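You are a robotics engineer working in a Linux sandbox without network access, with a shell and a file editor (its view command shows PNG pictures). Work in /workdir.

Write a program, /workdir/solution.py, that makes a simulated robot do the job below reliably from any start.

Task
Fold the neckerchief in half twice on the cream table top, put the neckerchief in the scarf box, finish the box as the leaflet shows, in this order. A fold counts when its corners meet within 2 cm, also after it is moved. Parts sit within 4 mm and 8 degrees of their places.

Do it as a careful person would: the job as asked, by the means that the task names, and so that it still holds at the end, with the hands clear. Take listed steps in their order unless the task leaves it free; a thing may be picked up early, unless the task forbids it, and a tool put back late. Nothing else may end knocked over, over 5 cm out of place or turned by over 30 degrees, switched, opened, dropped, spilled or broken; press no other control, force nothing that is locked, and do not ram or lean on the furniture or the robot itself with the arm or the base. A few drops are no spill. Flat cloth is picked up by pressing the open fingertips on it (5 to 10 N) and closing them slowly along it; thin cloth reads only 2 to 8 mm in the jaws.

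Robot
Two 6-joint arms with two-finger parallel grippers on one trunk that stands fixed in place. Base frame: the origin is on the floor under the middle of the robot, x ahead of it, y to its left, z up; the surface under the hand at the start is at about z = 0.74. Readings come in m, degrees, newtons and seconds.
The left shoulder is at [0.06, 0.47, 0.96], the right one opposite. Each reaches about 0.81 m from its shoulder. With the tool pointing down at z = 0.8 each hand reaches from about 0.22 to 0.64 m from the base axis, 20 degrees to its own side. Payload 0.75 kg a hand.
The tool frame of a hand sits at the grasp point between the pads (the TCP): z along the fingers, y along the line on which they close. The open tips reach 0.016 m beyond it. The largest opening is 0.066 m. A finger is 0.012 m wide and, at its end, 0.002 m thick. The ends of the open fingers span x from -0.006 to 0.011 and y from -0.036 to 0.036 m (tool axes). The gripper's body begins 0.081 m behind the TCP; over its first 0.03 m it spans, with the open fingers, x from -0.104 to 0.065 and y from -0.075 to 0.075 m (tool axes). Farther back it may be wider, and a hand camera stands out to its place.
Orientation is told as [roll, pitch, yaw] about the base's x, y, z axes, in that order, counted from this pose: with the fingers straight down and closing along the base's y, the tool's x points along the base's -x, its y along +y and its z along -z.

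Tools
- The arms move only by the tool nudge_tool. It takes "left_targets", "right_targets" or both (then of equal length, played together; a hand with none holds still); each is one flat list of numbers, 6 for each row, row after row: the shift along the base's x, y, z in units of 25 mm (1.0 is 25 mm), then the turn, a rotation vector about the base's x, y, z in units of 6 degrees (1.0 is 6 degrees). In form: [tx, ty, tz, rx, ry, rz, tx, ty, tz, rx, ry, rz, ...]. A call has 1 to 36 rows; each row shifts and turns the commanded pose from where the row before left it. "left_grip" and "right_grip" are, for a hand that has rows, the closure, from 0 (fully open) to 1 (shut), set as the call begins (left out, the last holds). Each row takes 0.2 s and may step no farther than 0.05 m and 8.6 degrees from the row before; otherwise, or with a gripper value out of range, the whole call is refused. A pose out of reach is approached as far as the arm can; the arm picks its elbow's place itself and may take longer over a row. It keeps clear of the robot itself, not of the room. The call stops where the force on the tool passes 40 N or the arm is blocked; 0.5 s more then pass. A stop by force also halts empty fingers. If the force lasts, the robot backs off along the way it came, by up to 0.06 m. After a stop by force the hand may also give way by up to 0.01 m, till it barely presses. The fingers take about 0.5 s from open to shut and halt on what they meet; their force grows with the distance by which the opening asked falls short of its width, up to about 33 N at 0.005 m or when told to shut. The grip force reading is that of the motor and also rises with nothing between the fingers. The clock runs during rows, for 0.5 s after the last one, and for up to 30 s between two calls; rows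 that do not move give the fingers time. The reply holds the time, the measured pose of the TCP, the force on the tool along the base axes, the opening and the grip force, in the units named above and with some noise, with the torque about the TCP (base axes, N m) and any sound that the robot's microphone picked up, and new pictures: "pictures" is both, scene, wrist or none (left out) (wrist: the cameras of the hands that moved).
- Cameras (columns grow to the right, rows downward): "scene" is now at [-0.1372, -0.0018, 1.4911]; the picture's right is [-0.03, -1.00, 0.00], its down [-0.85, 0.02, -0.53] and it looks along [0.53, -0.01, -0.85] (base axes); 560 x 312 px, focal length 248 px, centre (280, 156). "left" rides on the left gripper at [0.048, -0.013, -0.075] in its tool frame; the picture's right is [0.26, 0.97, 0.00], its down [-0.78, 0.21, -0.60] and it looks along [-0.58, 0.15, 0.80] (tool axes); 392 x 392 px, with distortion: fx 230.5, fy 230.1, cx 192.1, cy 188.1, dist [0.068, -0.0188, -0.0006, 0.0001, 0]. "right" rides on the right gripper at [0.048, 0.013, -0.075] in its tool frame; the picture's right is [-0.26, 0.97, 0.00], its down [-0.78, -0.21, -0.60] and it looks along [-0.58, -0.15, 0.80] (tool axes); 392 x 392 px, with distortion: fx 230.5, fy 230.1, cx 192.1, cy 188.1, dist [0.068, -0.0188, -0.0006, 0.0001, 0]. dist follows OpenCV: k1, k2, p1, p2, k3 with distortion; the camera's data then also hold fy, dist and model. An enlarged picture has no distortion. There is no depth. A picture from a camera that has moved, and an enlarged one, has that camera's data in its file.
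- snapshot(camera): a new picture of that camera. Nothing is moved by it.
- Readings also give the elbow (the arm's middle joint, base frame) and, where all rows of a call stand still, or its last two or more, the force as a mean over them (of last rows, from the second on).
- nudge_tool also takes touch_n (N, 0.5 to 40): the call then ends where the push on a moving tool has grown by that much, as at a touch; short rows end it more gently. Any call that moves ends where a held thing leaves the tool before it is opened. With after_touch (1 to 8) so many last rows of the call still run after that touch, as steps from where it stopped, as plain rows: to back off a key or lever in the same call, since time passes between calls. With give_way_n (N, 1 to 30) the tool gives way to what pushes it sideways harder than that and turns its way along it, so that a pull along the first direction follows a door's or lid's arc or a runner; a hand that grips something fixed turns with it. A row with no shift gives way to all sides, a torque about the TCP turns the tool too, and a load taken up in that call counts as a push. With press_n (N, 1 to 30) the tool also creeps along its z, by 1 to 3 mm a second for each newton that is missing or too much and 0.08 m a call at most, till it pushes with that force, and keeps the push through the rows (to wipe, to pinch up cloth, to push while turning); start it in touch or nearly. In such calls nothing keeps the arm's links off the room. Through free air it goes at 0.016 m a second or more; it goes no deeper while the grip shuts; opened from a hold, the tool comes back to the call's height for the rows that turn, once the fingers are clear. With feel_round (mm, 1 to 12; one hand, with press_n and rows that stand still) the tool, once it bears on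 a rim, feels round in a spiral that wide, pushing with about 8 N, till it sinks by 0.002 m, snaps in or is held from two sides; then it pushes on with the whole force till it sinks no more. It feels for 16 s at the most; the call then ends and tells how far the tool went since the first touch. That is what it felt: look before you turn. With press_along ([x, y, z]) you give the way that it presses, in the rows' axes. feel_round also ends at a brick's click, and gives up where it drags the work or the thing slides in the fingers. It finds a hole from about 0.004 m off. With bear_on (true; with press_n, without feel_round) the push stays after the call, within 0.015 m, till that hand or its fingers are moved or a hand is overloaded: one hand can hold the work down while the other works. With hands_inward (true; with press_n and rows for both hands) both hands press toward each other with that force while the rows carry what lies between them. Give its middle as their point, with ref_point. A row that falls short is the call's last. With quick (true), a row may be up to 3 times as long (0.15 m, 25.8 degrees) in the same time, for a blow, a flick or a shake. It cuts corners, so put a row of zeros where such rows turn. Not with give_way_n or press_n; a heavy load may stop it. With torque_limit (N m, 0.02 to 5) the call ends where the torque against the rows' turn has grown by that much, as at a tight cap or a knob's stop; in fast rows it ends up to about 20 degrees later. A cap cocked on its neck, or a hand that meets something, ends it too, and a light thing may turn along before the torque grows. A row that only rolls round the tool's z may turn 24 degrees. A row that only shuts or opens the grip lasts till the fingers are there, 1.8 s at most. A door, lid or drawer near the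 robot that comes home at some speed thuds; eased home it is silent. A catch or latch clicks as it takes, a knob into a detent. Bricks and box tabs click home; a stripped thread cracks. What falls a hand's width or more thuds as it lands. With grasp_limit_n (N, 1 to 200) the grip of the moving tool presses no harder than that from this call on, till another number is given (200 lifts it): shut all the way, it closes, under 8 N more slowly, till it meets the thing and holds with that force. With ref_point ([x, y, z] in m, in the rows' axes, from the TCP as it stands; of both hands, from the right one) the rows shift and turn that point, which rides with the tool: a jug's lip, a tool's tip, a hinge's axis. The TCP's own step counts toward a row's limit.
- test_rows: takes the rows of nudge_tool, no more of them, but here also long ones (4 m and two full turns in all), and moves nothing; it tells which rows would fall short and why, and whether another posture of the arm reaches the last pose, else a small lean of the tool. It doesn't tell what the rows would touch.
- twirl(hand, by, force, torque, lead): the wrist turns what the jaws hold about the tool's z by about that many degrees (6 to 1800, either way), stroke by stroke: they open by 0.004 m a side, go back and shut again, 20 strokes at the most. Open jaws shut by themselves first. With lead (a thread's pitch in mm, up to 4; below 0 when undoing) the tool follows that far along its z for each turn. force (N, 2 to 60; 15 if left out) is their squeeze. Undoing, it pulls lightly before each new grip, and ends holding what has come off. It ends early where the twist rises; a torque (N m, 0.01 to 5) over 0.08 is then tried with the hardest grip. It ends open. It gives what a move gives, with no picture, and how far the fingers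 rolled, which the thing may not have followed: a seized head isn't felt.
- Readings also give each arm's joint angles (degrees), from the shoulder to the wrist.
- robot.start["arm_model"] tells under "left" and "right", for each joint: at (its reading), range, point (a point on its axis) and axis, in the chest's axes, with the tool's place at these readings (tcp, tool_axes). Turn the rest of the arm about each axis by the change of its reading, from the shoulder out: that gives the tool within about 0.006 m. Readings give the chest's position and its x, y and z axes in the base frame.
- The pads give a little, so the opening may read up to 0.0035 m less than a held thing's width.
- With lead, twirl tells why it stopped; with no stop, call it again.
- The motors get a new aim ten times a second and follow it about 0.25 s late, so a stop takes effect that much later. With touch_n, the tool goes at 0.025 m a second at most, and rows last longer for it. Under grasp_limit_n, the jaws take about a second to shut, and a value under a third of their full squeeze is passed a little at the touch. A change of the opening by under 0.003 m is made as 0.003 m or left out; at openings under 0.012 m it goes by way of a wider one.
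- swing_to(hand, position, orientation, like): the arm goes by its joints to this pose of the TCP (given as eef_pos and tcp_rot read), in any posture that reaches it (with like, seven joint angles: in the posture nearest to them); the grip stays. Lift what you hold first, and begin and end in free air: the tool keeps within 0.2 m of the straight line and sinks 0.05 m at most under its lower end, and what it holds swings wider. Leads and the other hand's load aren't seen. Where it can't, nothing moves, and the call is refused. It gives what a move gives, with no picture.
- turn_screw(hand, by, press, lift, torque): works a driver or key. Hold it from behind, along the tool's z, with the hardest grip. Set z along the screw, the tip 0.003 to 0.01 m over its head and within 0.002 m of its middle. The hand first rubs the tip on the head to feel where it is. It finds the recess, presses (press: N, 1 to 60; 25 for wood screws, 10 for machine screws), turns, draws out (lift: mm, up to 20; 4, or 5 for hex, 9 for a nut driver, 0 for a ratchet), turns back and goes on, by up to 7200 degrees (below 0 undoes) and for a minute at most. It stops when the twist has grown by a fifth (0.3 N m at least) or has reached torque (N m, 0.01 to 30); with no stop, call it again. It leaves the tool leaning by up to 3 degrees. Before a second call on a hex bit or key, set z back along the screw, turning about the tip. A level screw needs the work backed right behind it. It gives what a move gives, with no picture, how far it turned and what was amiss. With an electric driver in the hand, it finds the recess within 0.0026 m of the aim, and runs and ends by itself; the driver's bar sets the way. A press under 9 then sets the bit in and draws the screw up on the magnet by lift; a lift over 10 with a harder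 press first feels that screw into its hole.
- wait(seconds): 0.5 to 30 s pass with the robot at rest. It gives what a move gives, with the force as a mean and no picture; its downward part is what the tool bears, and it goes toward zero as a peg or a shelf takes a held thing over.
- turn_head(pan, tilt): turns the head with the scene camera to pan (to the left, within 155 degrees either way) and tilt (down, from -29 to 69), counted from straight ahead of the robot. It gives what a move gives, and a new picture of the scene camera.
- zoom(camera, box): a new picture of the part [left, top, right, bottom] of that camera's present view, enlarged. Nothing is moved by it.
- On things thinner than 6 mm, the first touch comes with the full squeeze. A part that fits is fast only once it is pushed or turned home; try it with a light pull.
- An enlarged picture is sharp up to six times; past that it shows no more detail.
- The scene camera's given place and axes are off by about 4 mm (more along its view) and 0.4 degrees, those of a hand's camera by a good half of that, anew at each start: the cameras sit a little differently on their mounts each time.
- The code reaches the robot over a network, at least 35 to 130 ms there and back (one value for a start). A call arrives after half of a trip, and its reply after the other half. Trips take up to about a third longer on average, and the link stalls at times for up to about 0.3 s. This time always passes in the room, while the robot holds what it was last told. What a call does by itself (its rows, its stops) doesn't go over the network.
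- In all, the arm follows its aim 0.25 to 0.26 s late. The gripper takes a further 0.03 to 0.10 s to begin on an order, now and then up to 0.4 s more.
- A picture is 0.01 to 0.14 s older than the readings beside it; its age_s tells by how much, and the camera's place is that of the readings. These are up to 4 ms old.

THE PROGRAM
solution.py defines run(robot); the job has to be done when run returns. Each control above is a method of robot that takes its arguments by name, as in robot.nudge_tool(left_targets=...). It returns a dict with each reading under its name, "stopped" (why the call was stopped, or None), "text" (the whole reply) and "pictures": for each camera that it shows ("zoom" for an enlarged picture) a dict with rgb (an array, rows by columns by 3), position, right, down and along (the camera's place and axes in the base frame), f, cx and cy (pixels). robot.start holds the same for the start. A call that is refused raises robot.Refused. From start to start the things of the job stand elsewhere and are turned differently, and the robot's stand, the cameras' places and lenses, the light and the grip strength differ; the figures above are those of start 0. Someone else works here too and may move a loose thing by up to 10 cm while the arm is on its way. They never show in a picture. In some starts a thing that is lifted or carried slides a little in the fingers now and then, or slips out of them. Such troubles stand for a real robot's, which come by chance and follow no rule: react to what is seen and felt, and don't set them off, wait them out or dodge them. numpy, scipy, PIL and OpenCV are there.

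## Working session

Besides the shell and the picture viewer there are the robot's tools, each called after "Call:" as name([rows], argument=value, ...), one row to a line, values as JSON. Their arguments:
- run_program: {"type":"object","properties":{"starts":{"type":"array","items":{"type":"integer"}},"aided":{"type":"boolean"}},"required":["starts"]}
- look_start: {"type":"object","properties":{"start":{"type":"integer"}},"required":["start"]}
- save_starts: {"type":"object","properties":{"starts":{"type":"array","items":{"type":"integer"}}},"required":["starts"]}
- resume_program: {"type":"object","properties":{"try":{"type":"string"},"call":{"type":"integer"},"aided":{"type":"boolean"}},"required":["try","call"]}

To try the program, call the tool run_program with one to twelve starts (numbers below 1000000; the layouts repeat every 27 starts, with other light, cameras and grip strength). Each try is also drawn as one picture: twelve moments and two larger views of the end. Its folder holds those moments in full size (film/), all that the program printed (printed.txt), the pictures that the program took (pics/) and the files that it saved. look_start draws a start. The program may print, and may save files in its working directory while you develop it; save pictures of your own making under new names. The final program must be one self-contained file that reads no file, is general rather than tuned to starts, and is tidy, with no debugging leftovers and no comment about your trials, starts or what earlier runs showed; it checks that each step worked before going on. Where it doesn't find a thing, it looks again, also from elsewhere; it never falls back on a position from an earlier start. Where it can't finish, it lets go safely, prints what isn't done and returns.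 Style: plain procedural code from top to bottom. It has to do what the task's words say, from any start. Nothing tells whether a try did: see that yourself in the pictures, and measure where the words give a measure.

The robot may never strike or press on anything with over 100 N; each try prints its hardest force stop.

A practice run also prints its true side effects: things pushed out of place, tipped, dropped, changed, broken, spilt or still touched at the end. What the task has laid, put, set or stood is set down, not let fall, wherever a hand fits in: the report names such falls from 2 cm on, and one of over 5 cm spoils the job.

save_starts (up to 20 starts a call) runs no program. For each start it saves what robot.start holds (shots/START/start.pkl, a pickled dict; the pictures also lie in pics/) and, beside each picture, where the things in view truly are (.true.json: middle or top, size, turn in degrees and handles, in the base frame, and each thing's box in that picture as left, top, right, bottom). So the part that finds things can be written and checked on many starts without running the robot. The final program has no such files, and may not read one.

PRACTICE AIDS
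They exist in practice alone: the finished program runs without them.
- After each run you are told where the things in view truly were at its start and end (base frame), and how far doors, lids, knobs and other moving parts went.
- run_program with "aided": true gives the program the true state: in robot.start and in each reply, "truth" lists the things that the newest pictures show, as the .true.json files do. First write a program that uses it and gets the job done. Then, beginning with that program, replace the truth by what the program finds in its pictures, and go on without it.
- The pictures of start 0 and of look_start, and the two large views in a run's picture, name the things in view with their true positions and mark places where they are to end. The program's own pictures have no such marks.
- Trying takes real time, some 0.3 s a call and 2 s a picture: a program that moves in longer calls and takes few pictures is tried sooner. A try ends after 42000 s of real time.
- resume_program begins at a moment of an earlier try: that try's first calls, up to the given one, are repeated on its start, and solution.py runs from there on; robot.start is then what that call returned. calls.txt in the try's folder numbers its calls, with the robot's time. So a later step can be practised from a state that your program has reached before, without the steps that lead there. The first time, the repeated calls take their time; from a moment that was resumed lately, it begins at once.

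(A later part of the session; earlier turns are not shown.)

```bash
cd /workdir && cat dev/p4_gifts.py
```

```text
# ---------------------------------------------------------------- room for the hands

PLATE = [-0.325, 0.0, 0.0, 0.5, 1.0, 0.11]  # blocks: x, y, yaw, half length, half width, height


def carton_blocks(name):
    length, width, _ = SHAPES[name][0]
    if name == "box":
        return np.array([[*W["box"], length, width, BOX_HIGH]])
    return np.array([[*W["lid"], length, width, LID_HIGH], [*W["lid"], 0.04, 0.07, 0.052]])


def box_parts():
    """The box's four walls and the insert with the pockets."""
    length, width, _ = SHAPES["box"][0]
    parts = [(x, 0, 0.002, width, BOX_HIGH) for x in (-length, length)] + [(0, y, length, 0.002, BOX_HIGH) for y in (-width, width)]
    parts += [(POCKET_ROW, 0, 0.029, width, POCKET_TOP - 0.003)]
    return np.array([[*apply(flat_frame(W["box"]), [x, y, 0])[:2], W["box"][2], *rest] for x, y, *rest in parts])


def blocks_but(*skipped):
    """All that stands in the way, but for the named things."""
    blocks = [[PLATE]] + [carton_blocks(name) for name in SHAPES if name not in skipped]
    blocks += [[[*xy, 0, 0.017, 0.017, 0.035]] for name, xy in W["gifts"].items() if name not in skipped]
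    blocks += [[[*xy, 0, 0.01, 0.01, W["cloth high"]]] for xy in W["cloth"] if "cloth" not in skipped]
    return np.vstack(blocks)


def clearance(points, blocks):
    """The least distance from the points to the blocks; below zero inside one."""
    d = np.asarray(points)[:, None] - np.c_[blocks[:, :2], W["table"] + blocks[:, 5]]
    c, s = heading(blocks[:, 2])
    out = np.stack([abs(d[..., 0] * c + d[..., 1] * s) - blocks[:, 3],
                    abs(d[..., 1] * c - d[..., 0] * s) - blocks[:, 4], d[..., 2]], -1)
    return float((np.linalg.norm(np.maximum(out, 0), axis=-1) + np.minimum(out.max(-1), 0)).min())


def gripper_points(T, width):
    fingers = [[x, side * (width / 2 + 0.002 + 0.3 * back), TIP - back] for back in (0, 0.012, 0.025, 0.045, 0.07)
               for side in (-1, 1) for x in (-0.006 - 0.1 * back, 0.008 + 0.1 * back)]
    body = [[x, y, -0.081] for x, y in ((0.02, -0.075), (0.02, 0.075), (-0.02, -0.075), (-0.02, 0.075),
                                        (0.06, -0.02), (0.06, 0.02), (0.03, 0.0))]
    return apply(T, fingers + body + [[-0.104, -0.03, -0.105], [-0.104, 0.03, -0.105]])


def touch_down(hand, force=3.0, **options):
    return still([hand], 4, press_n=force, press_along=[0, 0, -1], **options)


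def lift(hands, by, **options):
    return glide({hand: [shifted(pose(hand), UP * by)] for hand in hands}, step=0.015, **options)


def back_off(hand, by):
    """Draws the fingers back along their own line."""
    glide({hand: [shifted(pose(hand), -by * pose(hand)[:3, 2])]}, step=0.015)


def sink(hand, goal, stalls, force=14):
    """Lowers the hand in short steps straight over its goal, till it is there, has stalled so often in a row, or presses so hard.

    Steps that never go back up keep the joints' friction, and with it the hand's place, steady.
    """
    lags = []
    for _ in range(45):
        if pose(hand)[2, 3] < goal[2, 3] or len(lags) == stalls or W["reply"][hand + "_ft_force"][2] > force:
            break
        aim = between(pose(hand), goal, 0.6)
        aim[2, 3] = pose(hand)[2, 3] - 0.003
        glide({hand: [aim]}, rest=1)
        lag = pose(hand)[2, 3] - aim[2, 3]
        lags = lags + [lag] if lag > 0.0017 else []
        note("  sink", (pose(hand) - goal)[:3, 3] * 1000, W["reply"][hand + "_ft_force"])
    if lags:
        nudge({hand: [[0, 0, sum(lags), 0, 0, 0]]})


def release(hand, by=0.016):
    still([hand], 3, {hand: min(opening(hand) + by, JAWS)})
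    back_off(hand, 0.06)


def set_down(hand, goal):
    """Lowers what the hand holds till it stands, with the tool at about this pose, and lets go."""
    for room in (0.02, 0.012, 0.005):
        if pose(hand)[2, 3] > goal[2, 3] + room + 0.002:
            glide({hand: [shifted(goal, UP * room)]}, step=0.008, rest=1)
    sink(hand, shifted(goal, -0.006 * UP), 2)
    note("set down", (pose(hand) - goal)[:3, 3] * 1000)
    release(hand)


def unload():
    """Sets down, straight under the hands, a gift or the lid that they still hold."""
    for hand in HANDS:
        if opening(hand) > 0.015 and W["reply"][hand + "_gripper_force"] > 5:
            sink(hand, shifted(pose(hand), UP * (W["table"] + 0.008 - tips(hand)[2])), 3)
            release(hand)


def over_all(hand, goal, **options):
    """Takes the empty hand to a pose by a way that passes over everything on the table."""
    for T in (pose(hand), goal):
        short = W["table"] + 0.11 - apply(T, [0, 0, TIP])[2]
        high = shifted(T, UP * short)
        if short > 0.01 and reaches(hand, high):
            swing({hand: high}, step=0.035)
    swing({hand: goal}, step=0.03, **options)


# ---------------------------------------------------------------- the gifts

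GIFT_SQUEEZE = 15
PUSH = 25                                   # the most that a gift is pushed into its pocket with


def grip_pose(gift, grip):
    """The tool's pose on a gift; grip: the yaw from the gift's own, the lean, and the height over the gift's foot."""
    yaw, lean, height = grip
    point = apply(flat_frame(gift["place"], gift["height"]), [0.003 * gift["lying"], 0, height + 0.00014 * abs(lean)])
    return tool_pose(point, gift["place"][2] + yaw, lean, depth=TIP - 0.003)


def grip_width(gift, grip):
    return gift["size"][0 if round(grip[0] / 90) % 2 else 1]


def pose_cost(hand, T, width, blocks, room):
    """How awkward a pose over the table is; None if the hand cannot take it and come to it along its fingers."""
    q, points = solve_arm(hand, T), gripper_points(T, width)
    if q is None or points[:, 2].min() < W["table"] or not reaches(hand, shifted(T, -0.06 * T[:3, 2])) or not reaches(hand, shifted(T, UP * 0.04)):
        return None
    return 0.4 * abs(q[5]) + 300 * max(room - clearance(points, blocks), 0)


def plan_grip(hand, gift, turns, leans, heights):
    """The best grip among these turns, leans and heights, with its cost; the grip is None if there is none."""
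    place, best = gift["place"], (None, np.inf)
    blocks = np.vstack([blocks_but(gift["name"], "box", *["cloth"] * (gift["height"] > 0)), box_parts()])
    for yaw in turns:
        for height in heights:
            for lean in leans:
                grip = yaw, lean if abs(wrap(place[2] + yaw - outward(hand, place))) < 90 else -lean, height
                cost = pose_cost(hand, grip_pose(gift, grip), grip_width(gift, grip) + 0.02, blocks, 0.006)
                if cost is not None:
                    best = min(best, (grip, cost + lean / 20 + abs(wrap(yaw, 90)) / 10 + 20 * (height - heights[0])), key=lambda choice: choice[1])
                    break
    return best


def pocket_turns(name):
    """The yaws, from a gift's own, of the grips with which the fingers have room at its pocket."""
    length, width, _ = GIFTS[name][0]
    return (0, 90, 180, 270) if length == width else (0, 180) if name == "scent bottle" else (90, 270)


def any_grip(hand, gift):
    if gift.get("wedged"):
        return plan_grip(hand, gift, (0, 180) if gift["name"] == "scent bottle" else (90, 270), [0], [0.017])
    return plan_grip(hand, gift, range(0, 360, 15), range(0, 61, 6), (0.01, 0.017) if gift["height"] else (0.01,))


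def holds(hand, width):
    return width - 0.005 < opening(hand) < width + 0.003


def place_from_close(hand, gift):
    """A gift's place in the picture of the hand that is over it; None if it is not where it was."""
    size, place, view = gift["size"], gift["place"], hand_view(hand)
    fits = [fit_gift(view, size, place[:2], pixels, gift["height"]) for _, xy, pixels in gift_patches(view, gift["name"])[:3]
            if dist(xy, place[:2]) < 0.02 + 2 * gift["height"]]
    seen, miss = min(fits, key=lambda fit: fit[1], default=(place, np.inf))
    turned = wrap(seen[2] - place[2], 90 if abs(size[0] - size[1]) < 0.002 else 180)
    note("close", gift["name"], (seen - place) * [1000, 1000, 0], turned, miss)
    if miss > (2.5 if gift["height"] else 1.4):
        return None
    place = np.r_[seen[:2], place[2] + turned]
    if abs(turned) > 20 or dist(place[:2], gift["place"][:2]) > 0.015:
        W["seen close"] = {**gift, "place": place}
        return None
    return place


def take_gift(hand, gift, grip):
    """Looks at the gift from close by and grips it. Gives the gift's frame in the tool's, or None."""
    size, width, T = gift["size"], grip_width(gift, grip), grip_pose(gift, grip)
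    over_all(hand, shifted(T, -0.06 * T[:3, 2]), grips={hand: JAWS}, rest=2, pictures="wrist")
    place = gift["place"].copy() if gift.get("wedged") else place_from_close(hand, gift)
    if place is None:
        return None
    T = grip_pose({**gift, "place": place}, grip)
    near = shifted(T, -0.03 * T[:3, 2])
    glide({hand: [near]}, step=0.015, rest=1, grips={hand: width + 0.02 + 0.0004 * abs(wrap(grip[0], 90))})
    settle({hand: near})
    glide({hand: [T]}, step=0.01, rest=1)
    if gap(pose(hand), T)[0] < 0.009:
        settle({hand: T}, 0.0015)
    note("at grip", (pose(hand) - T)[:3, 3] * 1000)
    still([hand], 5, {hand: 0}, grasp_limit_n=GIFT_SQUEEZE)
    note("gripped", opening(hand), W["reply"][hand + "_gripper_force"], (pose(hand) - T)[:3, 3] * 1000)
    if opening(hand) < min(size) - 0.006:
        release(hand, width + 0.02)
        return None
    if holds(hand, width):                  # the jaws have turned it square to themselves, and centred it
        place[2] += wrap(grip[0], 90)
    held = np.linalg.inv(pose(hand)) @ flat_frame(place, gift["height"])
    held[1, 3] = 0.0
    return held


def low_path(hand, gift, held, now, goal):
    """Poses that carry a gift level from the frame `now` to just over its goal (x, y, yaw), no higher than need be."""
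    size, blocks = gift["size"], blocks_but(gift["name"])
    start = np.r_[now[:2, 3], bearing(now[:, 0])]
    roll = [wrap(bearing(np.cross((flat_frame(place) @ np.linalg.inv(held))[:3, 1], UP)) - outward(hand, place))
            for place in (start, goal)]
    spin = roll[1] - roll[0] + outward(hand, goal) - outward(hand, start)
    count = int(max(dist(start[:2], goal[:2]) / 0.02, abs(spin) / 7)) + 2
    places = np.linspace(start, [goal[0], goal[1], start[2] + spin], count)
    heights = []
    for place in places:
        points = np.vstack([apply(flat_frame(place), block(*size[:2], 0, 0.01)),
                            gripper_points(flat_frame(place) @ np.linalg.inv(held), size[0])])
        height = 0.014
        while height < 0.12 and clearance(points + UP * height, blocks) < 0.014:
            height += 0.005
        heights.append(height)
    heights = [max(height - 0.012 * max(abs(i - k) - 1, 0) for k, height in enumerate(heights)) for i in range(count)]
    return [flat_frame(place, height) @ np.linalg.inv(held) for place, height in zip(places, heights)]


def carry_gift(hand, gift, held, goal):
    """Carries the gift to just over its goal; False if it has left the fingers."""
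    path = low_path(hand, gift, held, pose(hand) @ held, goal)
    for poses in (path[:1], path[1:]):
        glide({hand: poses}, step=0.021, rest=1)
        if opening(hand) < min(gift["size"]) - 0.006:
            return False
        settle({hand: poses[-1]}, 0.005, 1)
    if gap(pose(hand), path[-1])[0] > 0.02:
        raise Trouble(f"the way of the {gift['name']} is blocked")
    return True


def righting(T, gift, spin):
    """Poses from the grip T on that lift a lying gift, turn its top up and hold it where it then stands."""
    middle, across = above(gift["place"], gift["size"][2] / 2), np.append(heading(gift["place"][2] + 90), 0)
    steps = [(0, 0.034), *((t, 0.034) for t in np.linspace(0.2, 1, 5)), (1, gift["size"][0] / 2)]
    return [frame(above(middle, height), turn(UP * np.radians(spin * t)) @ turn(-across * np.pi / 2 * t)) @ shifted(T, -middle)
            for t, height in steps]


def plan_righting(gift):
    """(hand, grip, spin) by which a lying gift can be stood on its foot where it is; None if there is none."""
    blocks = blocks_but(gift["name"])
    for spin in (0, 35, -35, 70, -70):
        for hand in HANDS[::-1]:
            for grip in ((0, -39, 0.009), (180, 51, 0.009), (0, -33, 0.009), (180, 57, 0.009)):
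                T = grip_pose(gift, grip)
                path = [shifted(T, -0.06 * T[:3, 2]), T, *righting(T, gift, spin)]
                path.append(shifted(path[-1], -0.06 * path[-1][:3, 2]))
                if reaches(hand, *path) and min(clearance(gripper_points(T, gift["size"][1] + 0.02), blocks) for T in path) > 0.015:
                    return hand, grip, spin
    return None


def stand_up(gift, hand, grip, spin):
    held = take_gift(hand, gift, grip)
    if held is not None:
        T = pose(hand) @ held
        *path, goal = righting(pose(hand), {**gift, "place": np.r_[T[:2, 3], bearing(T[:, 0])]}, spin)
        glide({hand: path}, step=0.012, rest=1)
        if opening(hand) > min(gift["size"]) - 0.006:
            set_down(hand, goal)


def free_spot(hand, gift, grip, price, suits):
    """The place on bare table, clear of all else, to which the hand can carry the gift at the lowest price(xy)."""
    blocks, y = blocks_but(gift["name"]), table_middle()
    spots = [(price(xy), xy) for xy in np.mgrid[0.26 + ahead():0.63:0.02, y - 0.6:y + 0.61:0.02].reshape(2, -1).T
             if 0.24 < dist(xy, shoulder(hand)[:2]) < 0.68]
    spots = [(cost + 60 * max(0.06 - room, 0), xy) for cost, xy in spots if cost < np.inf
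             for room in [clearance([above(xy, 0.0)], blocks)] if room > 0.035]
    now = flat_frame(gift["place"] + [0, 0, wrap(grip[0], 90)], gift["height"])
    held = np.linalg.inv(grip_pose(gift, grip)) @ now
    choices = []
    for cost, xy in sorted(spots, key=lambda spot: spot[0])[:40]:
        for yaw in range(0, 360, 45):
            awkward = pose_cost(hand, flat_frame([*xy, yaw]) @ np.linalg.inv(held), max(gift["size"]) + 0.016, blocks, 0.015)
            if awkward is not None:
                choices.append((cost + awkward, (*xy, yaw)))
    for _, goal in sorted(choices)[:120]:
        if suits({**gift, "place": np.array(goal), "height": 0.0}) and reaches(hand, *low_path(hand, gift, held, now, goal), margin=1.0):
            return np.array(goal)
    return None


def move_gift(hand, gift, price, suits=bool):
    """Moves a gift to a free spot of the table; False if there is no way to."""
    grip = any_grip(hand, gift)[0]
    goal = None if grip is None else free_spot(hand, gift, grip, price, suits)
    note("move", hand, gift["name"], gift["place"], grip, goal)
    if goal is None:
        return False
    held = take_gift(hand, gift, grip)
    if held is not None and carry_gift(hand, gift, held, goal):
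        set_down(hand, flat_frame(goal) @ np.linalg.inv(held))
    return True


def locate_gift(name):
    """A gift that the last survey has found, from closer by; None if it is not there."""
    xy, close = W["gifts"].get(name), W.pop("seen close", None)
    if xy is not None and close is not None and close["name"] == name and dist(close["place"][:2], xy) < 0.025:
        return close
    return None if xy is None else gift_in(look_at([above(xy, 0.015)], 0.04), name, xy, 0.035)


def search_gift(name):
    """Looks with the hands' cameras for a gift that the head camera does not show."""
    for hand, xy in (("right", W["box"][:2] + [0.12, 0.0]), ("right", W["box"][:2] + [-0.05, 0.1]), ("left", W["lid"][:2] + [0.1, 0.0]),
                     ("left", (0.45, cloth_middle()))):
        poses = (aimed_pose(hand, above(xy, 0.0), outward(hand, xy), lean, 0.34) for lean in (15, 30, 0, 45))
        T = next((T for T in poses if reaches(hand, T)), None)
        if T is not None:
            swing({hand: T}, rest=2, pictures="wrist", grips={hand: JAWS})
            gift = gift_in(hand_view(hand), name, xy, 0.3)
            park(hand)
            if gift is not None:
                return gift
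    return None


def in_cloth_zone(xy, margin=0.0):
    """Whether the cloth passes here as it is spread, folded and drawn into the box."""
    x, y = xy[0] - margin, xy[1]
    return (x < 0.74 and abs(y - cloth_middle()) < 0.29 + margin) or (x < W["box"][0] + 0.25 and W["box"][1] - 0.05 - margin < y < cloth_middle())


def clear_the_table():
    """Moves the gifts that stand where the cloth is to be spread to one side."""
    stays = []
    for attempt in range(14):
        survey()
        inside = [name for name, xy in W["gifts"].items() if in_cloth_zone(xy) and stays.count(name) < 2]
        if not inside:
            return
        name = min(inside, key=lambda name: (stays.count(name), W["gifts"][name][0]))
        gift = locate_gift(name)
        hands = [] if gift is None else sorted(HANDS, key=lambda hand: any_grip(hand, gift)[1] + 1.5 * (hand == "left"))
        if not any(move_gift(hand, gift, lambda xy: np.inf if in_cloth_zone(xy, 0.03) else
                             3 * dist(xy, gift["place"][:2]) + 20 * max(dist(xy, shoulder(hand)[:2]) - 0.53, 0)) for hand in hands):
            stays.append(name)


def pocket_place(name):
    return np.r_[apply(flat_frame(W["box"]), [POCKET_ROW, GIFTS[name][3], 0])[:2], W["box"][2] + 90]


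def push_home(hand, held, goal, rim, home):
    """Sets what the hand holds over its seat, whose rim and floor are at these heights, and pushes it in."""
    def height():
        return (pose(hand) @ held)[2, 3] - W["table"]

    def seat(height):
        return flat_frame(goal, height) @ np.linalg.inv(held)

    def off(tag):  # DEV
        T = np.linalg.inv(flat_frame(goal)) @ pose(hand) @ held  # DEV
        note(tag, T[:3, 3] * 1000, np.degrees(turn_of(T[:3, :3])), W["reply"][hand + "_ft_force"], opening(hand))  # DEV
    for room in (0.022, 0.015, 0.009):
        glide({hand: [seat(min(rim + room, height() - 0.002))]}, step=0.008, rest=1)
    sink(hand, seat(rim + 0.006), 3, PUSH)
    across = np.append(heading(outward(hand, goal) + 90), 0)
    for _ in range(6):                      # the waist's friction takes up some millimetres of each correction
        aside = (seat(rim) - pose(hand))[:3, 3] @ across
        if abs(aside) > 0.0008:
            nudge({hand: [np.r_[np.clip(aside, -0.003, 0.003) * across, 0, 0, 0], np.zeros(6)]})
    off("over")
    sink(hand, seat(home - 0.003), 3, PUSH)
    off("sunk")
    if abs(height() - rim) < 0.003:
        still([hand], 5, press_n=8, feel_round=4)
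        off("felt")
        sink(hand, seat(home - 0.003), 3, PUSH)
        off("sunk")
    return height() < home + 0.006


def seat_gift(gift, grip):
    """Takes the gift with upright fingers and pushes it into its pocket; puts it back if it won't go in."""
    hand, name = "right", gift["name"]
    held = take_gift(hand, gift, grip)
    if held is not None and not holds(hand, grip_width(gift, grip)):
        release(hand)
    elif held is not None:
        goal = np.r_[pocket_place(name)[:2], W["box"][2] + (90 if name == "scent bottle" else 0) - grip[0]]
        if carry_gift(hand, gift, held, goal) and push_home(hand, held, goal, POCKET_TOP, POCKET_FLOOR):
            release(hand, 0.008)
        elif opening(hand) > min(gift["size"]) - 0.006 and carry_gift(hand, gift, held, gift["place"]):
            set_down(hand, flat_frame(gift["place"]) @ np.linalg.inv(held))


def press_down(name):
    """Pushes with shut fingertips on a gift that stands too high in its pocket."""
    top = GIFTS[name][0][2] + POCKET_FLOOR + 0.009 * (name == "scent bottle")
    goal = tool_pose(above(pocket_place(name), top), W["box"][2])
    over_all("right", shifted(goal, UP * 0.05), grips={"right": 0.004})
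    for room in (0.033, 0.024, 0.016):
        glide({"right": [shifted(goal, UP * room)]}, step=0.01, rest=1)
    sink("right", shifted(goal, -0.003 * UP), 3, PUSH)
    note("pressed down", name, (pose("right") - goal)[:3, 3] * 1000)
    back_off("right", 0.06)


def off_seat(view, name):
    """How far from down in its pocket the head camera shows a gift; one that stands too high seems to lie farther off."""
    length, width, high = GIFTS[name][0]
    pocket, sunk, least = pocket_place(name), POCKET_TOP - 0.002, np.inf
    for _, xy, pixels in gift_patches(view, name)[:2]:
        if dist(xy, pocket[:2]) < 0.04:
            place, miss = fit_gift(view, (length, width, high + POCKET_FLOOR - sunk), xy, pixels, sunk)
            note("seated?", name, (place - pocket) * [1000, 1000, 1], miss)
            least = min(least, dist(place[:2], pocket[:2]) + 0.003 * (miss > 1.3))
    return least


def close_to(x, y, weight=5):
    """A price that grows with the distance from a place."""
    return lambda xy: weight * dist(xy, (x + ahead(), y))


def pull_out(name):
    """Takes a gift that is wedged askew in its pocket back to the table. The closing jaws right it."""
    gift = {"name": name, "size": GIFTS[name][0], "place": pocket_place(name), "height": POCKET_FLOOR + 0.002, "lying": False, "wedged": True}
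    survey()
    move_gift("right", gift, close_to(0.42, W["box"][1] + 0.22))


def forward_gift(name):
    """Takes a gift one step nearer to its pocket: onto its foot, to where the right hand reaches it upright, or in."""
    survey()
    gift = locate_gift(name) or search_gift(name)
    if gift is None:
        return
    if gift["height"] == 0 and gift["lying"]:
        way = plan_righting(gift)
        note("righting", name, way)
        if way is not None:
            return stand_up(gift, *way)
    elif gift["height"] == 0:
        grip, cost = plan_grip("right", gift, pocket_turns(name), [0], [0.017])
        note("pack", name, gift["place"], grip, cost)
        if cost < 2.0:
            return seat_gift(gift, grip)
    costs = {hand: any_grip(hand, gift)[1] for hand in HANDS}
    for hand in HANDS[::-1] if costs["right"] < max(3.0, costs["left"]) else HANDS:
        if gift["lying"] and move_gift(hand, gift, close_to(0.36, W["box"][1] + 0.3), plan_righting):
            return
        if move_gift(hand, gift, close_to(0.42, W["box"][1] + 0.22) if hand == "right" else close_to(0.33, -0.02, 15)):
            return


def pack_gifts():
    """Puts the gifts into their pockets in the leaflet's order, till all of them are seen there."""
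    steps = {name: [forward_gift] for name in GIFTS}
    for attempt in range(60):
        try:
            park(*HANDS)
            box = locate_carton("box")[0]
            W["box"] = W["box"] if box is None else box
            view = look_at([above(pocket_place(name), 0.025) for name in GIFTS], 0.035)
            offs = {name: off_seat(view, name) for name in GIFTS}
            loose = [name for name in GIFTS if offs[name] > 0.003]
            name = next((name for name in loose if len(steps[name]) < 15), None)
            if name is None:
                break
            if_wedged = {forward_gift: press_down, press_down: pull_out, pull_out: forward_gift}[steps[name][-1]]
            steps[name].append(if_wedged if offs[name] < 0.012 else forward_gift)
            note("GIFT", name, steps[name][-1].__name__)
            steps[name][-1](name)
        except (Trouble, W["robot"].Refused) as trouble:
            note("TROUBLE", trouble, where())
            unload()
    if loose:
        raise Trouble("not in its pocket: " + ", ".join(loose))
```

```bash
cd /workdir && cat dev/m_all.py dev/p8_dev.py dev/ed.py dev/build.py; cat tmp/gr.py
```

```text
OPT.update(until=1300,box=0,gifts=850,relays=3)
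def run(robot):
    V=[]
    def stage(f,*a):
        try: f(*a); note('DONE',f.__name__,*a); return True
        except Exception as e:
            note('EXC',f.__name__,repr(e)[:200],where())
            try: put_down()
            except Exception as e: note('EXC2',repr(e)[:200],where())
    if begin(robot) and not stage(calibrate): return
    if stage(fold_into_box) and W['reply']['time_s']<OPT['gifts']:
        mark('gifts')
        stage(pack_gifts)
        park(*HANDS); V.append(look_at(carton_corners('box',W['box']),.02)); meet('END'); mark('lid')
        stage(close_box); park(*HANDS)
    dump('x',V)
    if 'MOCK' not in globals(): W['robot'].turn_head(pan=0,tilt=-25)


# ======== development only
import pickle, base64, zlib, time
np.set_printoptions(precision=3, suppress=True, linewidth=200)
LOG = open("log.txt", "w")
CALLS = [0]; CPU = [0]
def note(*a):
    print("%.0f #%d" % (W["reply"]["time_s"], CALLS[0]), *a, file=LOG, flush=True)
class Tap:
    def __init__(self, robot): self._r = robot; self.start = robot.start; self.Refused = robot.Refused
    def __getattr__(self, name):
        def call(**kw):
            cpu = time.process_time() - CPU[0]; r = getattr(self._r, name)(**kw); CALLS[0] += 1; CPU[0] = time.process_time()
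            if kw.get('quick'): note('quick rows', len(kw.get('left_targets', kw.get('right_targets'))) // 6, 'took %.2f cpu %.2f' % (r['time_s'] - W['reply']['time_s'], cpu))
            if r.get("truth"):
                for t in r["truth"]: TRUTH[t["name"] + ("" if "centre" in t else " top")] = t
            if r.get("stopped") and "as much as was asked" not in r["stopped"] or "short" in r["text"]:
                note("!!", name, r.get("stopped"), [l for l in r["text"].split("\n") if "short" in l])
            for l in r["text"].split("\n"):
                if "sound" in l or "hear" in l: note("~~", l)
            return r
        return call
TRUTH = {}
def mark(name):
    if "MOCK" in globals(): return
    pickle.dump(({k: v for k, v in W.items() if k != "robot" and isinstance(k, str)}, CALLS[0]), open("mark_%03d_%s.pkl" % (CALLS[0], name), "wb"))
    note("MARK", name, CALLS[0])
def dump(name, obj):
    pickle.dump((obj, {k: v for k, v in W.items() if k != "robot" and isinstance(k, str)}, dict(TRUTH)), open("%03d_%s.pkl" % (CALLS[0], name), "wb"))
def begin(robot):
    if STATE:
        st = robot.start
        key = min(STATE, key=lambda k: abs(k[-1] - st.get("time_s", k[-1])) + (np.abs(np.array(k[:-1]) - st["left_joint angles"]).sum() if "left_joint angles" in st else 0))
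        state, n = pickle.loads(zlib.decompress(base64.b64decode(STATE[key])))
        W.update(state); W["robot"] = Tap(robot); CALLS[0] = n; W["reply"]["pictures"] = {}
        if "left_eef_pos" in robot.start: W["reply"] = robot.start
        note("resumed", n, list(st)[:6]); look()
        return False
    W.update(robot=Tap(robot), reply=robot.start, table=0.74, scene={"mount": np.eye(4)})
    load_arms(robot.start)
    return True
def oc(tag=''):
    look()
    if 'neckerchief' not in TRUTH: return None
    t=TRUTH['neckerchief']; note(tag,np.array(t['own_corners']).ravel(),t['lies_open']); return np.array(t['own_corners'])
def st(tag,h):
    r=W['reply']; note(tag,tips(h),r[h+'_ft_force'],r[h+'_grip_width'],r[h+'_gripper_force'])
PEEK=[0]
def peek(tag,hands):
    if PEEK[0]:
        for h in hands: dump("peek_%s_%s"%(tag,h),hand_view(h))
def meet(tag):
    c=oc(tag)
    if c is not None:
        d=sorted((round(1000*dist(c[i],c[j])),i,j) for i in range(4) for j in range(i)); note(tag,'MEET',d[:2],'max',d[-1][0])
    return c
OFFSET={'left':0,'right':0}
def hanging(tag):
    c=oc()
    if c is None: return
    for h in HANDS:
        t=tips(h); k=np.argsort(abs(c[:,1]-t[1]))[:2]; note(tag,h,k,[(c[i]-t)*1000 for i in sorted(k)])
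OPT={}
import os
def pick(options):
    k=len(os.listdir('/workdir/runs')); note('PICK',k,options[k%len(options)]); return options[k%len(options)]
C0=[None]
def drawn(tag):
    c=oc()
    if c is not None and C0[0] is not None: note('DRAWN',tag,((c-C0[0])[:,1]*1000).round())
SHOTS=[]
def where():
    import traceback, sys
    return '<'.join(f.name for f in traceback.extract_tb(sys.exc_info()[2])[::-1])
def true_state(plan):
    c=meet('STATE'); dump('state',plan['view'])
    if c is None: return 'open'
    d=sorted(dist(c[i],c[j]) for i in range(4) for j in range(i))
    if d[-1]<.02: return 'twice'
    o=TRUTH['neckerchief']['lies_open']
    if d[1]<.02 and .34<d[2] and d[-1]<.42 and .42<o<.58: return 'once'
    return 'open'
def relays(length):
    dump("inhand", see_cloth()["view"])
    rng = np.random.default_rng(int(W["reply"]["time_s"] * 100))
    for slack, toe in list(zip(rng.permutation([0, .008, .016]), rng.permutation([4, 12, 24])))[:OPT.get("relays", 0)] + [(.005, 12)] * bool(OPT.get("relays")):
        grips, lay = dict.fromkeys(HANDS, ((length - slack) / 2, 180)), second_lay(toe)
        note("RELAY", slack * 1000, toe)
        if not (carry_bar(grips, [(x + ahead(), lay[0][1], h, 93, roll, (12, toe)) for x, h, roll in ((.34, .08, 45), (.40, .17, 62), (.47, .235, 70), (.605, .235, 76))]) and lay_bar(grips, lay, "X")): return
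        meet("laidX"); dump("inhand", see_cloth()["view"])
def sub(path,pairs):
    path='/workdir/dev/'+path; s=open(path).read()
    for a,b in pairs:
        if isinstance(a,tuple):
            i=s.index(a[0]); j=s.index(a[1],i) if a[1] else len(s); s=s[:i]+b+s[j:]
        else:
            assert a in s,a; s=s.replace(a,b)
    open(path,'w').write(s)
"""build.py main_file [mark.pkl] : concatenates dev/p*.py + main into solution.py"""
import sys,glob,zlib,base64,pickle
parts=sorted(glob.glob('/workdir/dev/p[1-7]*.py'))+['/workdir/dev/p8_dev.py']
src=''.join(open(p).read() for p in parts)
st={}
for f in sys.argv[2:]:
    b=open(f,'rb').read(); s,n=pickle.loads(b); print(f.split('/')[-2],'resume at call',n)
    s={k:v for k,v in s.items() if k!='overview'}; s['reply']={k:v for k,v in s['reply'].items() if k!='pictures'}
    st[tuple(s['reply']['left_joint angles'])+(s['reply']['time_s'],)]=base64.b64encode(zlib.compress(pickle.dumps((s,n)))).decode()
src+="STATE = %r\n"%st+open("/workdir/dev/x_util.py").read()+open(sys.argv[1]).read()
compile(src,'solution.py','exec')
open('/workdir/solution.py','w').write(src)
import sys; sys.path.insert(0,'/workdir/dev')
from off import *
import off
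st,n=pickle.load(open(glob.glob('/workdir/runs/124_start79/mark_*_gifts.pkl')[0],'rb')); W.update(st)
g=dict(name='ring case',size=GIFTS['ring case'][0],place=np.array([.647,-.034,52.]),height=0,lying=False)
print(W['gifts'],GIFTS)
for yaw in (-30,-15,0):
  print(yaw,end=' ')
  for lean in range(30,75,6):
    T=grip_pose(g,(yaw,lean,.01)); q=solve_arm('right',T,None,-20); q2=solve_arm('right',shifted(T,UP*.04),None,-20)
    print(lean,None if q is None else np.degrees(q[[1,2,3,4]]).round().astype(int),'%.0f'%((gripper_points(T,.05)[:,2].min()-W['table'])*1000),end=' | ')
  print()
print(np.degrees(W['right']['range']).round())
import json
for s in range(27):
    T={t['name']:t for t in json.load(open(f'/workdir/shots/{s}/pics/000_scene.true.json'))['things'] if 'centre' in t}
    for k in GIFTS:
        if k in T:
            c=T[k]['centre']; r=min(dist(c[:2],shoulder(h)[:2]) for h in HANDS)
            if r>.68: print(s,k,np.round(c[:2],2),'%.3f'%r,end='; ')
        else: print(s,k,'unseen',end='; ')
```

```bash
cd /workdir && grep -n "^def " dev/p1_core.py | head -80; sed -n '/^def solve_arm/,/^def nudge/p' dev/p1_core.py; python3 tmp/gr.py
```

```text
30:def unit(v):
35:def dist(a, b):
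39:def wrap(angle, period=360.0):
43:def heading(angle):
47:def bearing(v):
51:def turn(rotvec):
55:def turn_of(matrix):
59:def frame(position, rotation=None):
67:def apply(T, points):
71:def shifted(T, by):
75:def above(xy, height):
80:def flat_frame(place, height=0.0):
85:def tool_pose(point, yaw, lean=0.0, toward=None, depth=TIP):
95:def between(A, B, t):
100:def gap(A, B):
107:def load_arms(start):
123:def chain(hand, q):
134:def shoulder(hand):
138:def outward(hand, point):
143:def solve_arm(hand, goal, seed=None, margin=3.0):
177:def reaches(hand, *poses, margin=3.0):
187:def read_joints(hand, reply=None):
191:def read_pose(hand, reply=None):
197:def correction(hand, q, errors):
202:def pose(hand):
207:def tips(hand):
211:def yaw_of(hand):
219:def opening(hand):
225:def nudge(rows, grips=None, **options):
236:def still(hands, count=1, grips=None, **options):
240:def play(postures, rest=0, grips=None, **options):
259:def posture(hand):
263:def glide(paths, step=0.03, swivel=7.0, **options):
280:def swing(goals, step=0.04, **options):
305:def cross_wrist(hand, pitch):
321:def uncross_wrists(hands):
327:def settle(goals, within=0.002, tries=3, **options):
336:def rest_pose(hand):
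340:def park(*hands, **options):
355:def given_frame(picture):
360:def view_of(picture, camera):
373:def camera_frame(view, errors):
378:def distort(view, xy):
389:def project(view, points, T=None):
396:def rays(view, pixels):
404:def on_level(view, pixels, height):
410:def sample(image, pixels):
414:def in_picture(view, pixels, border=1):
419:def look():
424:def look_at(points, border=0.02):
436:def hand_view(hand):
442:def plan_of(view, low, high, height, cell):
450:def learn_tint(view):
458:def colour(view, rgb=None, blur=0.8):
466:def navy(view, rgb=None):
def solve_arm(hand, goal, seed=None, margin=3.0):
    """True joint angles, elbow up, that give the pose; None if the arm cannot take it."""
    goal = np.linalg.inv(W[hand]["base"]) @ goal
    if seed is None:
        waist = np.radians(outward(hand, goal[:3, 3] - 0.2 * goal[:3, 2])) * W[hand]["axes"][0][2]
        q = np.array([waist, 0.3, 1.4, 0.0, 1.2, 0.0])
        T, axes, _ = chain(hand, q)
        x = turn(np.cross(goal[:3, 2], T[:3, 2])) @ goal[:3, 0]
        q[5] = np.arctan2(np.cross(T[:3, 0], x) @ axes[5], T[:3, 0] @ x)
    else:
        q = np.array(seed)
    for _ in range(40):
        T, axes, points = chain(hand, q)
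        error = np.r_[goal[:3, 3] - T[:3, 3], 0.2 * turn_of(goal[:3, :3] @ T[:3, :3].T)]
        if np.linalg.norm(error) < 2e-5:
            break
        J = np.vstack([np.cross(axes, T[:3, 3] - points).T, 0.2 * axes.T])
        step = np.linalg.solve(J.T @ J + 1e-5 * np.eye(6), J.T @ error)
        q += step * min(1.0, 0.3 / np.abs(step).max())
    else:
        return None
    if seed is None:
        q[5] = wrap(q[5], 2 * np.pi)
    low, high = W[hand]["range"].T
    room = np.radians(margin)
    if (q < low + room).any() or (q > high - room).any():
        return None
    if q[2] < np.radians(20) + room or q[2] > np.radians(155):
        return None                         # stretched or folded up
    if margin >= 0 and (q[4] < np.radians(12) or abs(q[3]) > np.radians(100)):
        return None                         # close to a wrist flip
    return q


def reaches(hand, *poses, margin=3.0):
    """Whether the arm can pass through these poses, one after the other."""
    q = None
    for T in poses:
        q = solve_arm(hand, T, q, margin)
        if q is None:
            return False
    return True


def read_joints(hand, reply=None):
    return np.radians((reply or W["reply"])[hand + "_joint angles"])[JOINTS]


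def read_pose(hand, reply=None):
    reply = reply or W["reply"]
    R = Rotation.from_euler("xyz", reply[hand + "_tcp_rot"], degrees=True).as_matrix()
    return frame(reply[hand + "_eef_pos"], R @ FINGERS_DOWN)


def correction(hand, q, errors):
    """What takes a pose as read at the joint readings q to the true one."""
    return errors["base"] @ chain(hand, q + errors["offsets"])[0] @ np.linalg.inv(chain(hand, q)[0])


def pose(hand):
    """The true pose of the TCP."""
    return correction(hand, read_joints(hand), W[hand]) @ read_pose(hand)


def tips(hand):
    return apply(pose(hand), [0, 0, TIP])


def yaw_of(hand):
    """The yaw that the hand has once its lean is taken out, within half a turn of the way from its shoulder."""
    R = pose(hand)[:3, :3]
    R = turn(unit(np.cross(R[:, 2], -UP)) * np.arccos(np.clip(-R[2, 2], -1, 1))) @ R
    out = outward(hand, tips(hand))
    return out + wrap(bearing(-R[:, 0]) - out)


def opening(hand):
    return W["reply"][hand + "_grip_width"]


# ---------------------------------------------------------------- moving

def nudge(rows, grips=None, **options):
{'scent bottle': array([0.757, 0.431]), 'cedar block': array([0.262, 0.314]), 'ring case': array([ 0.647, -0.034]), 'guest soap': array([ 0.581, -0.564]), 'lip balm': array([ 0.602, -0.485])} {'scent bottle': ((0.0385, 0.0205, 0.024), (0.36, 0.19), (-5, 48), 0.0905), 'cedar block': ((0.0265, 0.0265, 0.031), (0.44, -0.27), (-52, -15), 0.0428), 'ring case': ((0.0295, 0.0295, 0.03), (-0.5, -0.14), (160, 245), -0.001), 'guest soap': ((0.036, 0.026, 0.028), (0.15, 0.5), (45, 95), -0.049), 'lip balm': ((0.023, 0.023, 0.029), (0.17, -1.1), (-92, -66), -0.0945)}
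-30 30 None 8 | 36 None 8 | 42 [ 74  30 -21  37] 8 | 48 [ 69  42 -34  26] 9 | 54 [ 67  49 -56  19] 9 | 60 [ 67  54 -89  17] 10 | 66 [  68   57 -116   21] 3 | 72 [  69   58 -132   27] -8 | 
-15 30 None 8 | 36 None 8 | 42 [71 36  0 31] 8 | 48 [67 46  0 18] 9 | 54 [65 53  0  7] 9 | 60 [65 58 -1 -3] 10 | 66 [ 66  61   0 -13] 3 | 72 [ 67  62   0 -22] -8 | 
0 30 None 8 | 36 None 8 | 42 [74 30 20 38] 8 | 48 [69 42 33 26] 9 | 54 [67 49 56 19] 9 | 60 [67 54 89 17] 10 | 66 [ 68  57 116  21] 3 | 72 [ 69  58 132  27] -8 | 
[[-175.  175.]
 [-104.   70.]
 [   2.  178.]
 [-175.  175.]
 [-105.  126.]
 [-175.  175.]]
0 scent bottle [0.72 0.15] 0.727; 2 lip balm [0.63 0.02] 0.724; 4 cedar block [0.74 0.29] 0.705; 7 scent bottle [0.64 0.1 ] 0.685; 7 cedar block [0.72 0.22] 0.704; 9 lip balm [ 0.66 -0.08] 0.721; 12 guest soap [ 0.68 -0.18] 0.684; 15 ring case [0.77 0.46] 0.706; 15 lip balm [0.64 0.06] 0.711; 17 scent bottle [0.72 0.21] 0.706; 18 guest soap [ 0.64 -0.11] 0.682; 22 lip balm [ 0.63 -0.02] 0.727; 24 scent bottle [0.6  0.05] 0.690; 25 scent bottle [0.76 0.44] 0.705; 25 ring case [ 0.65 -0.03] 0.735; 
```

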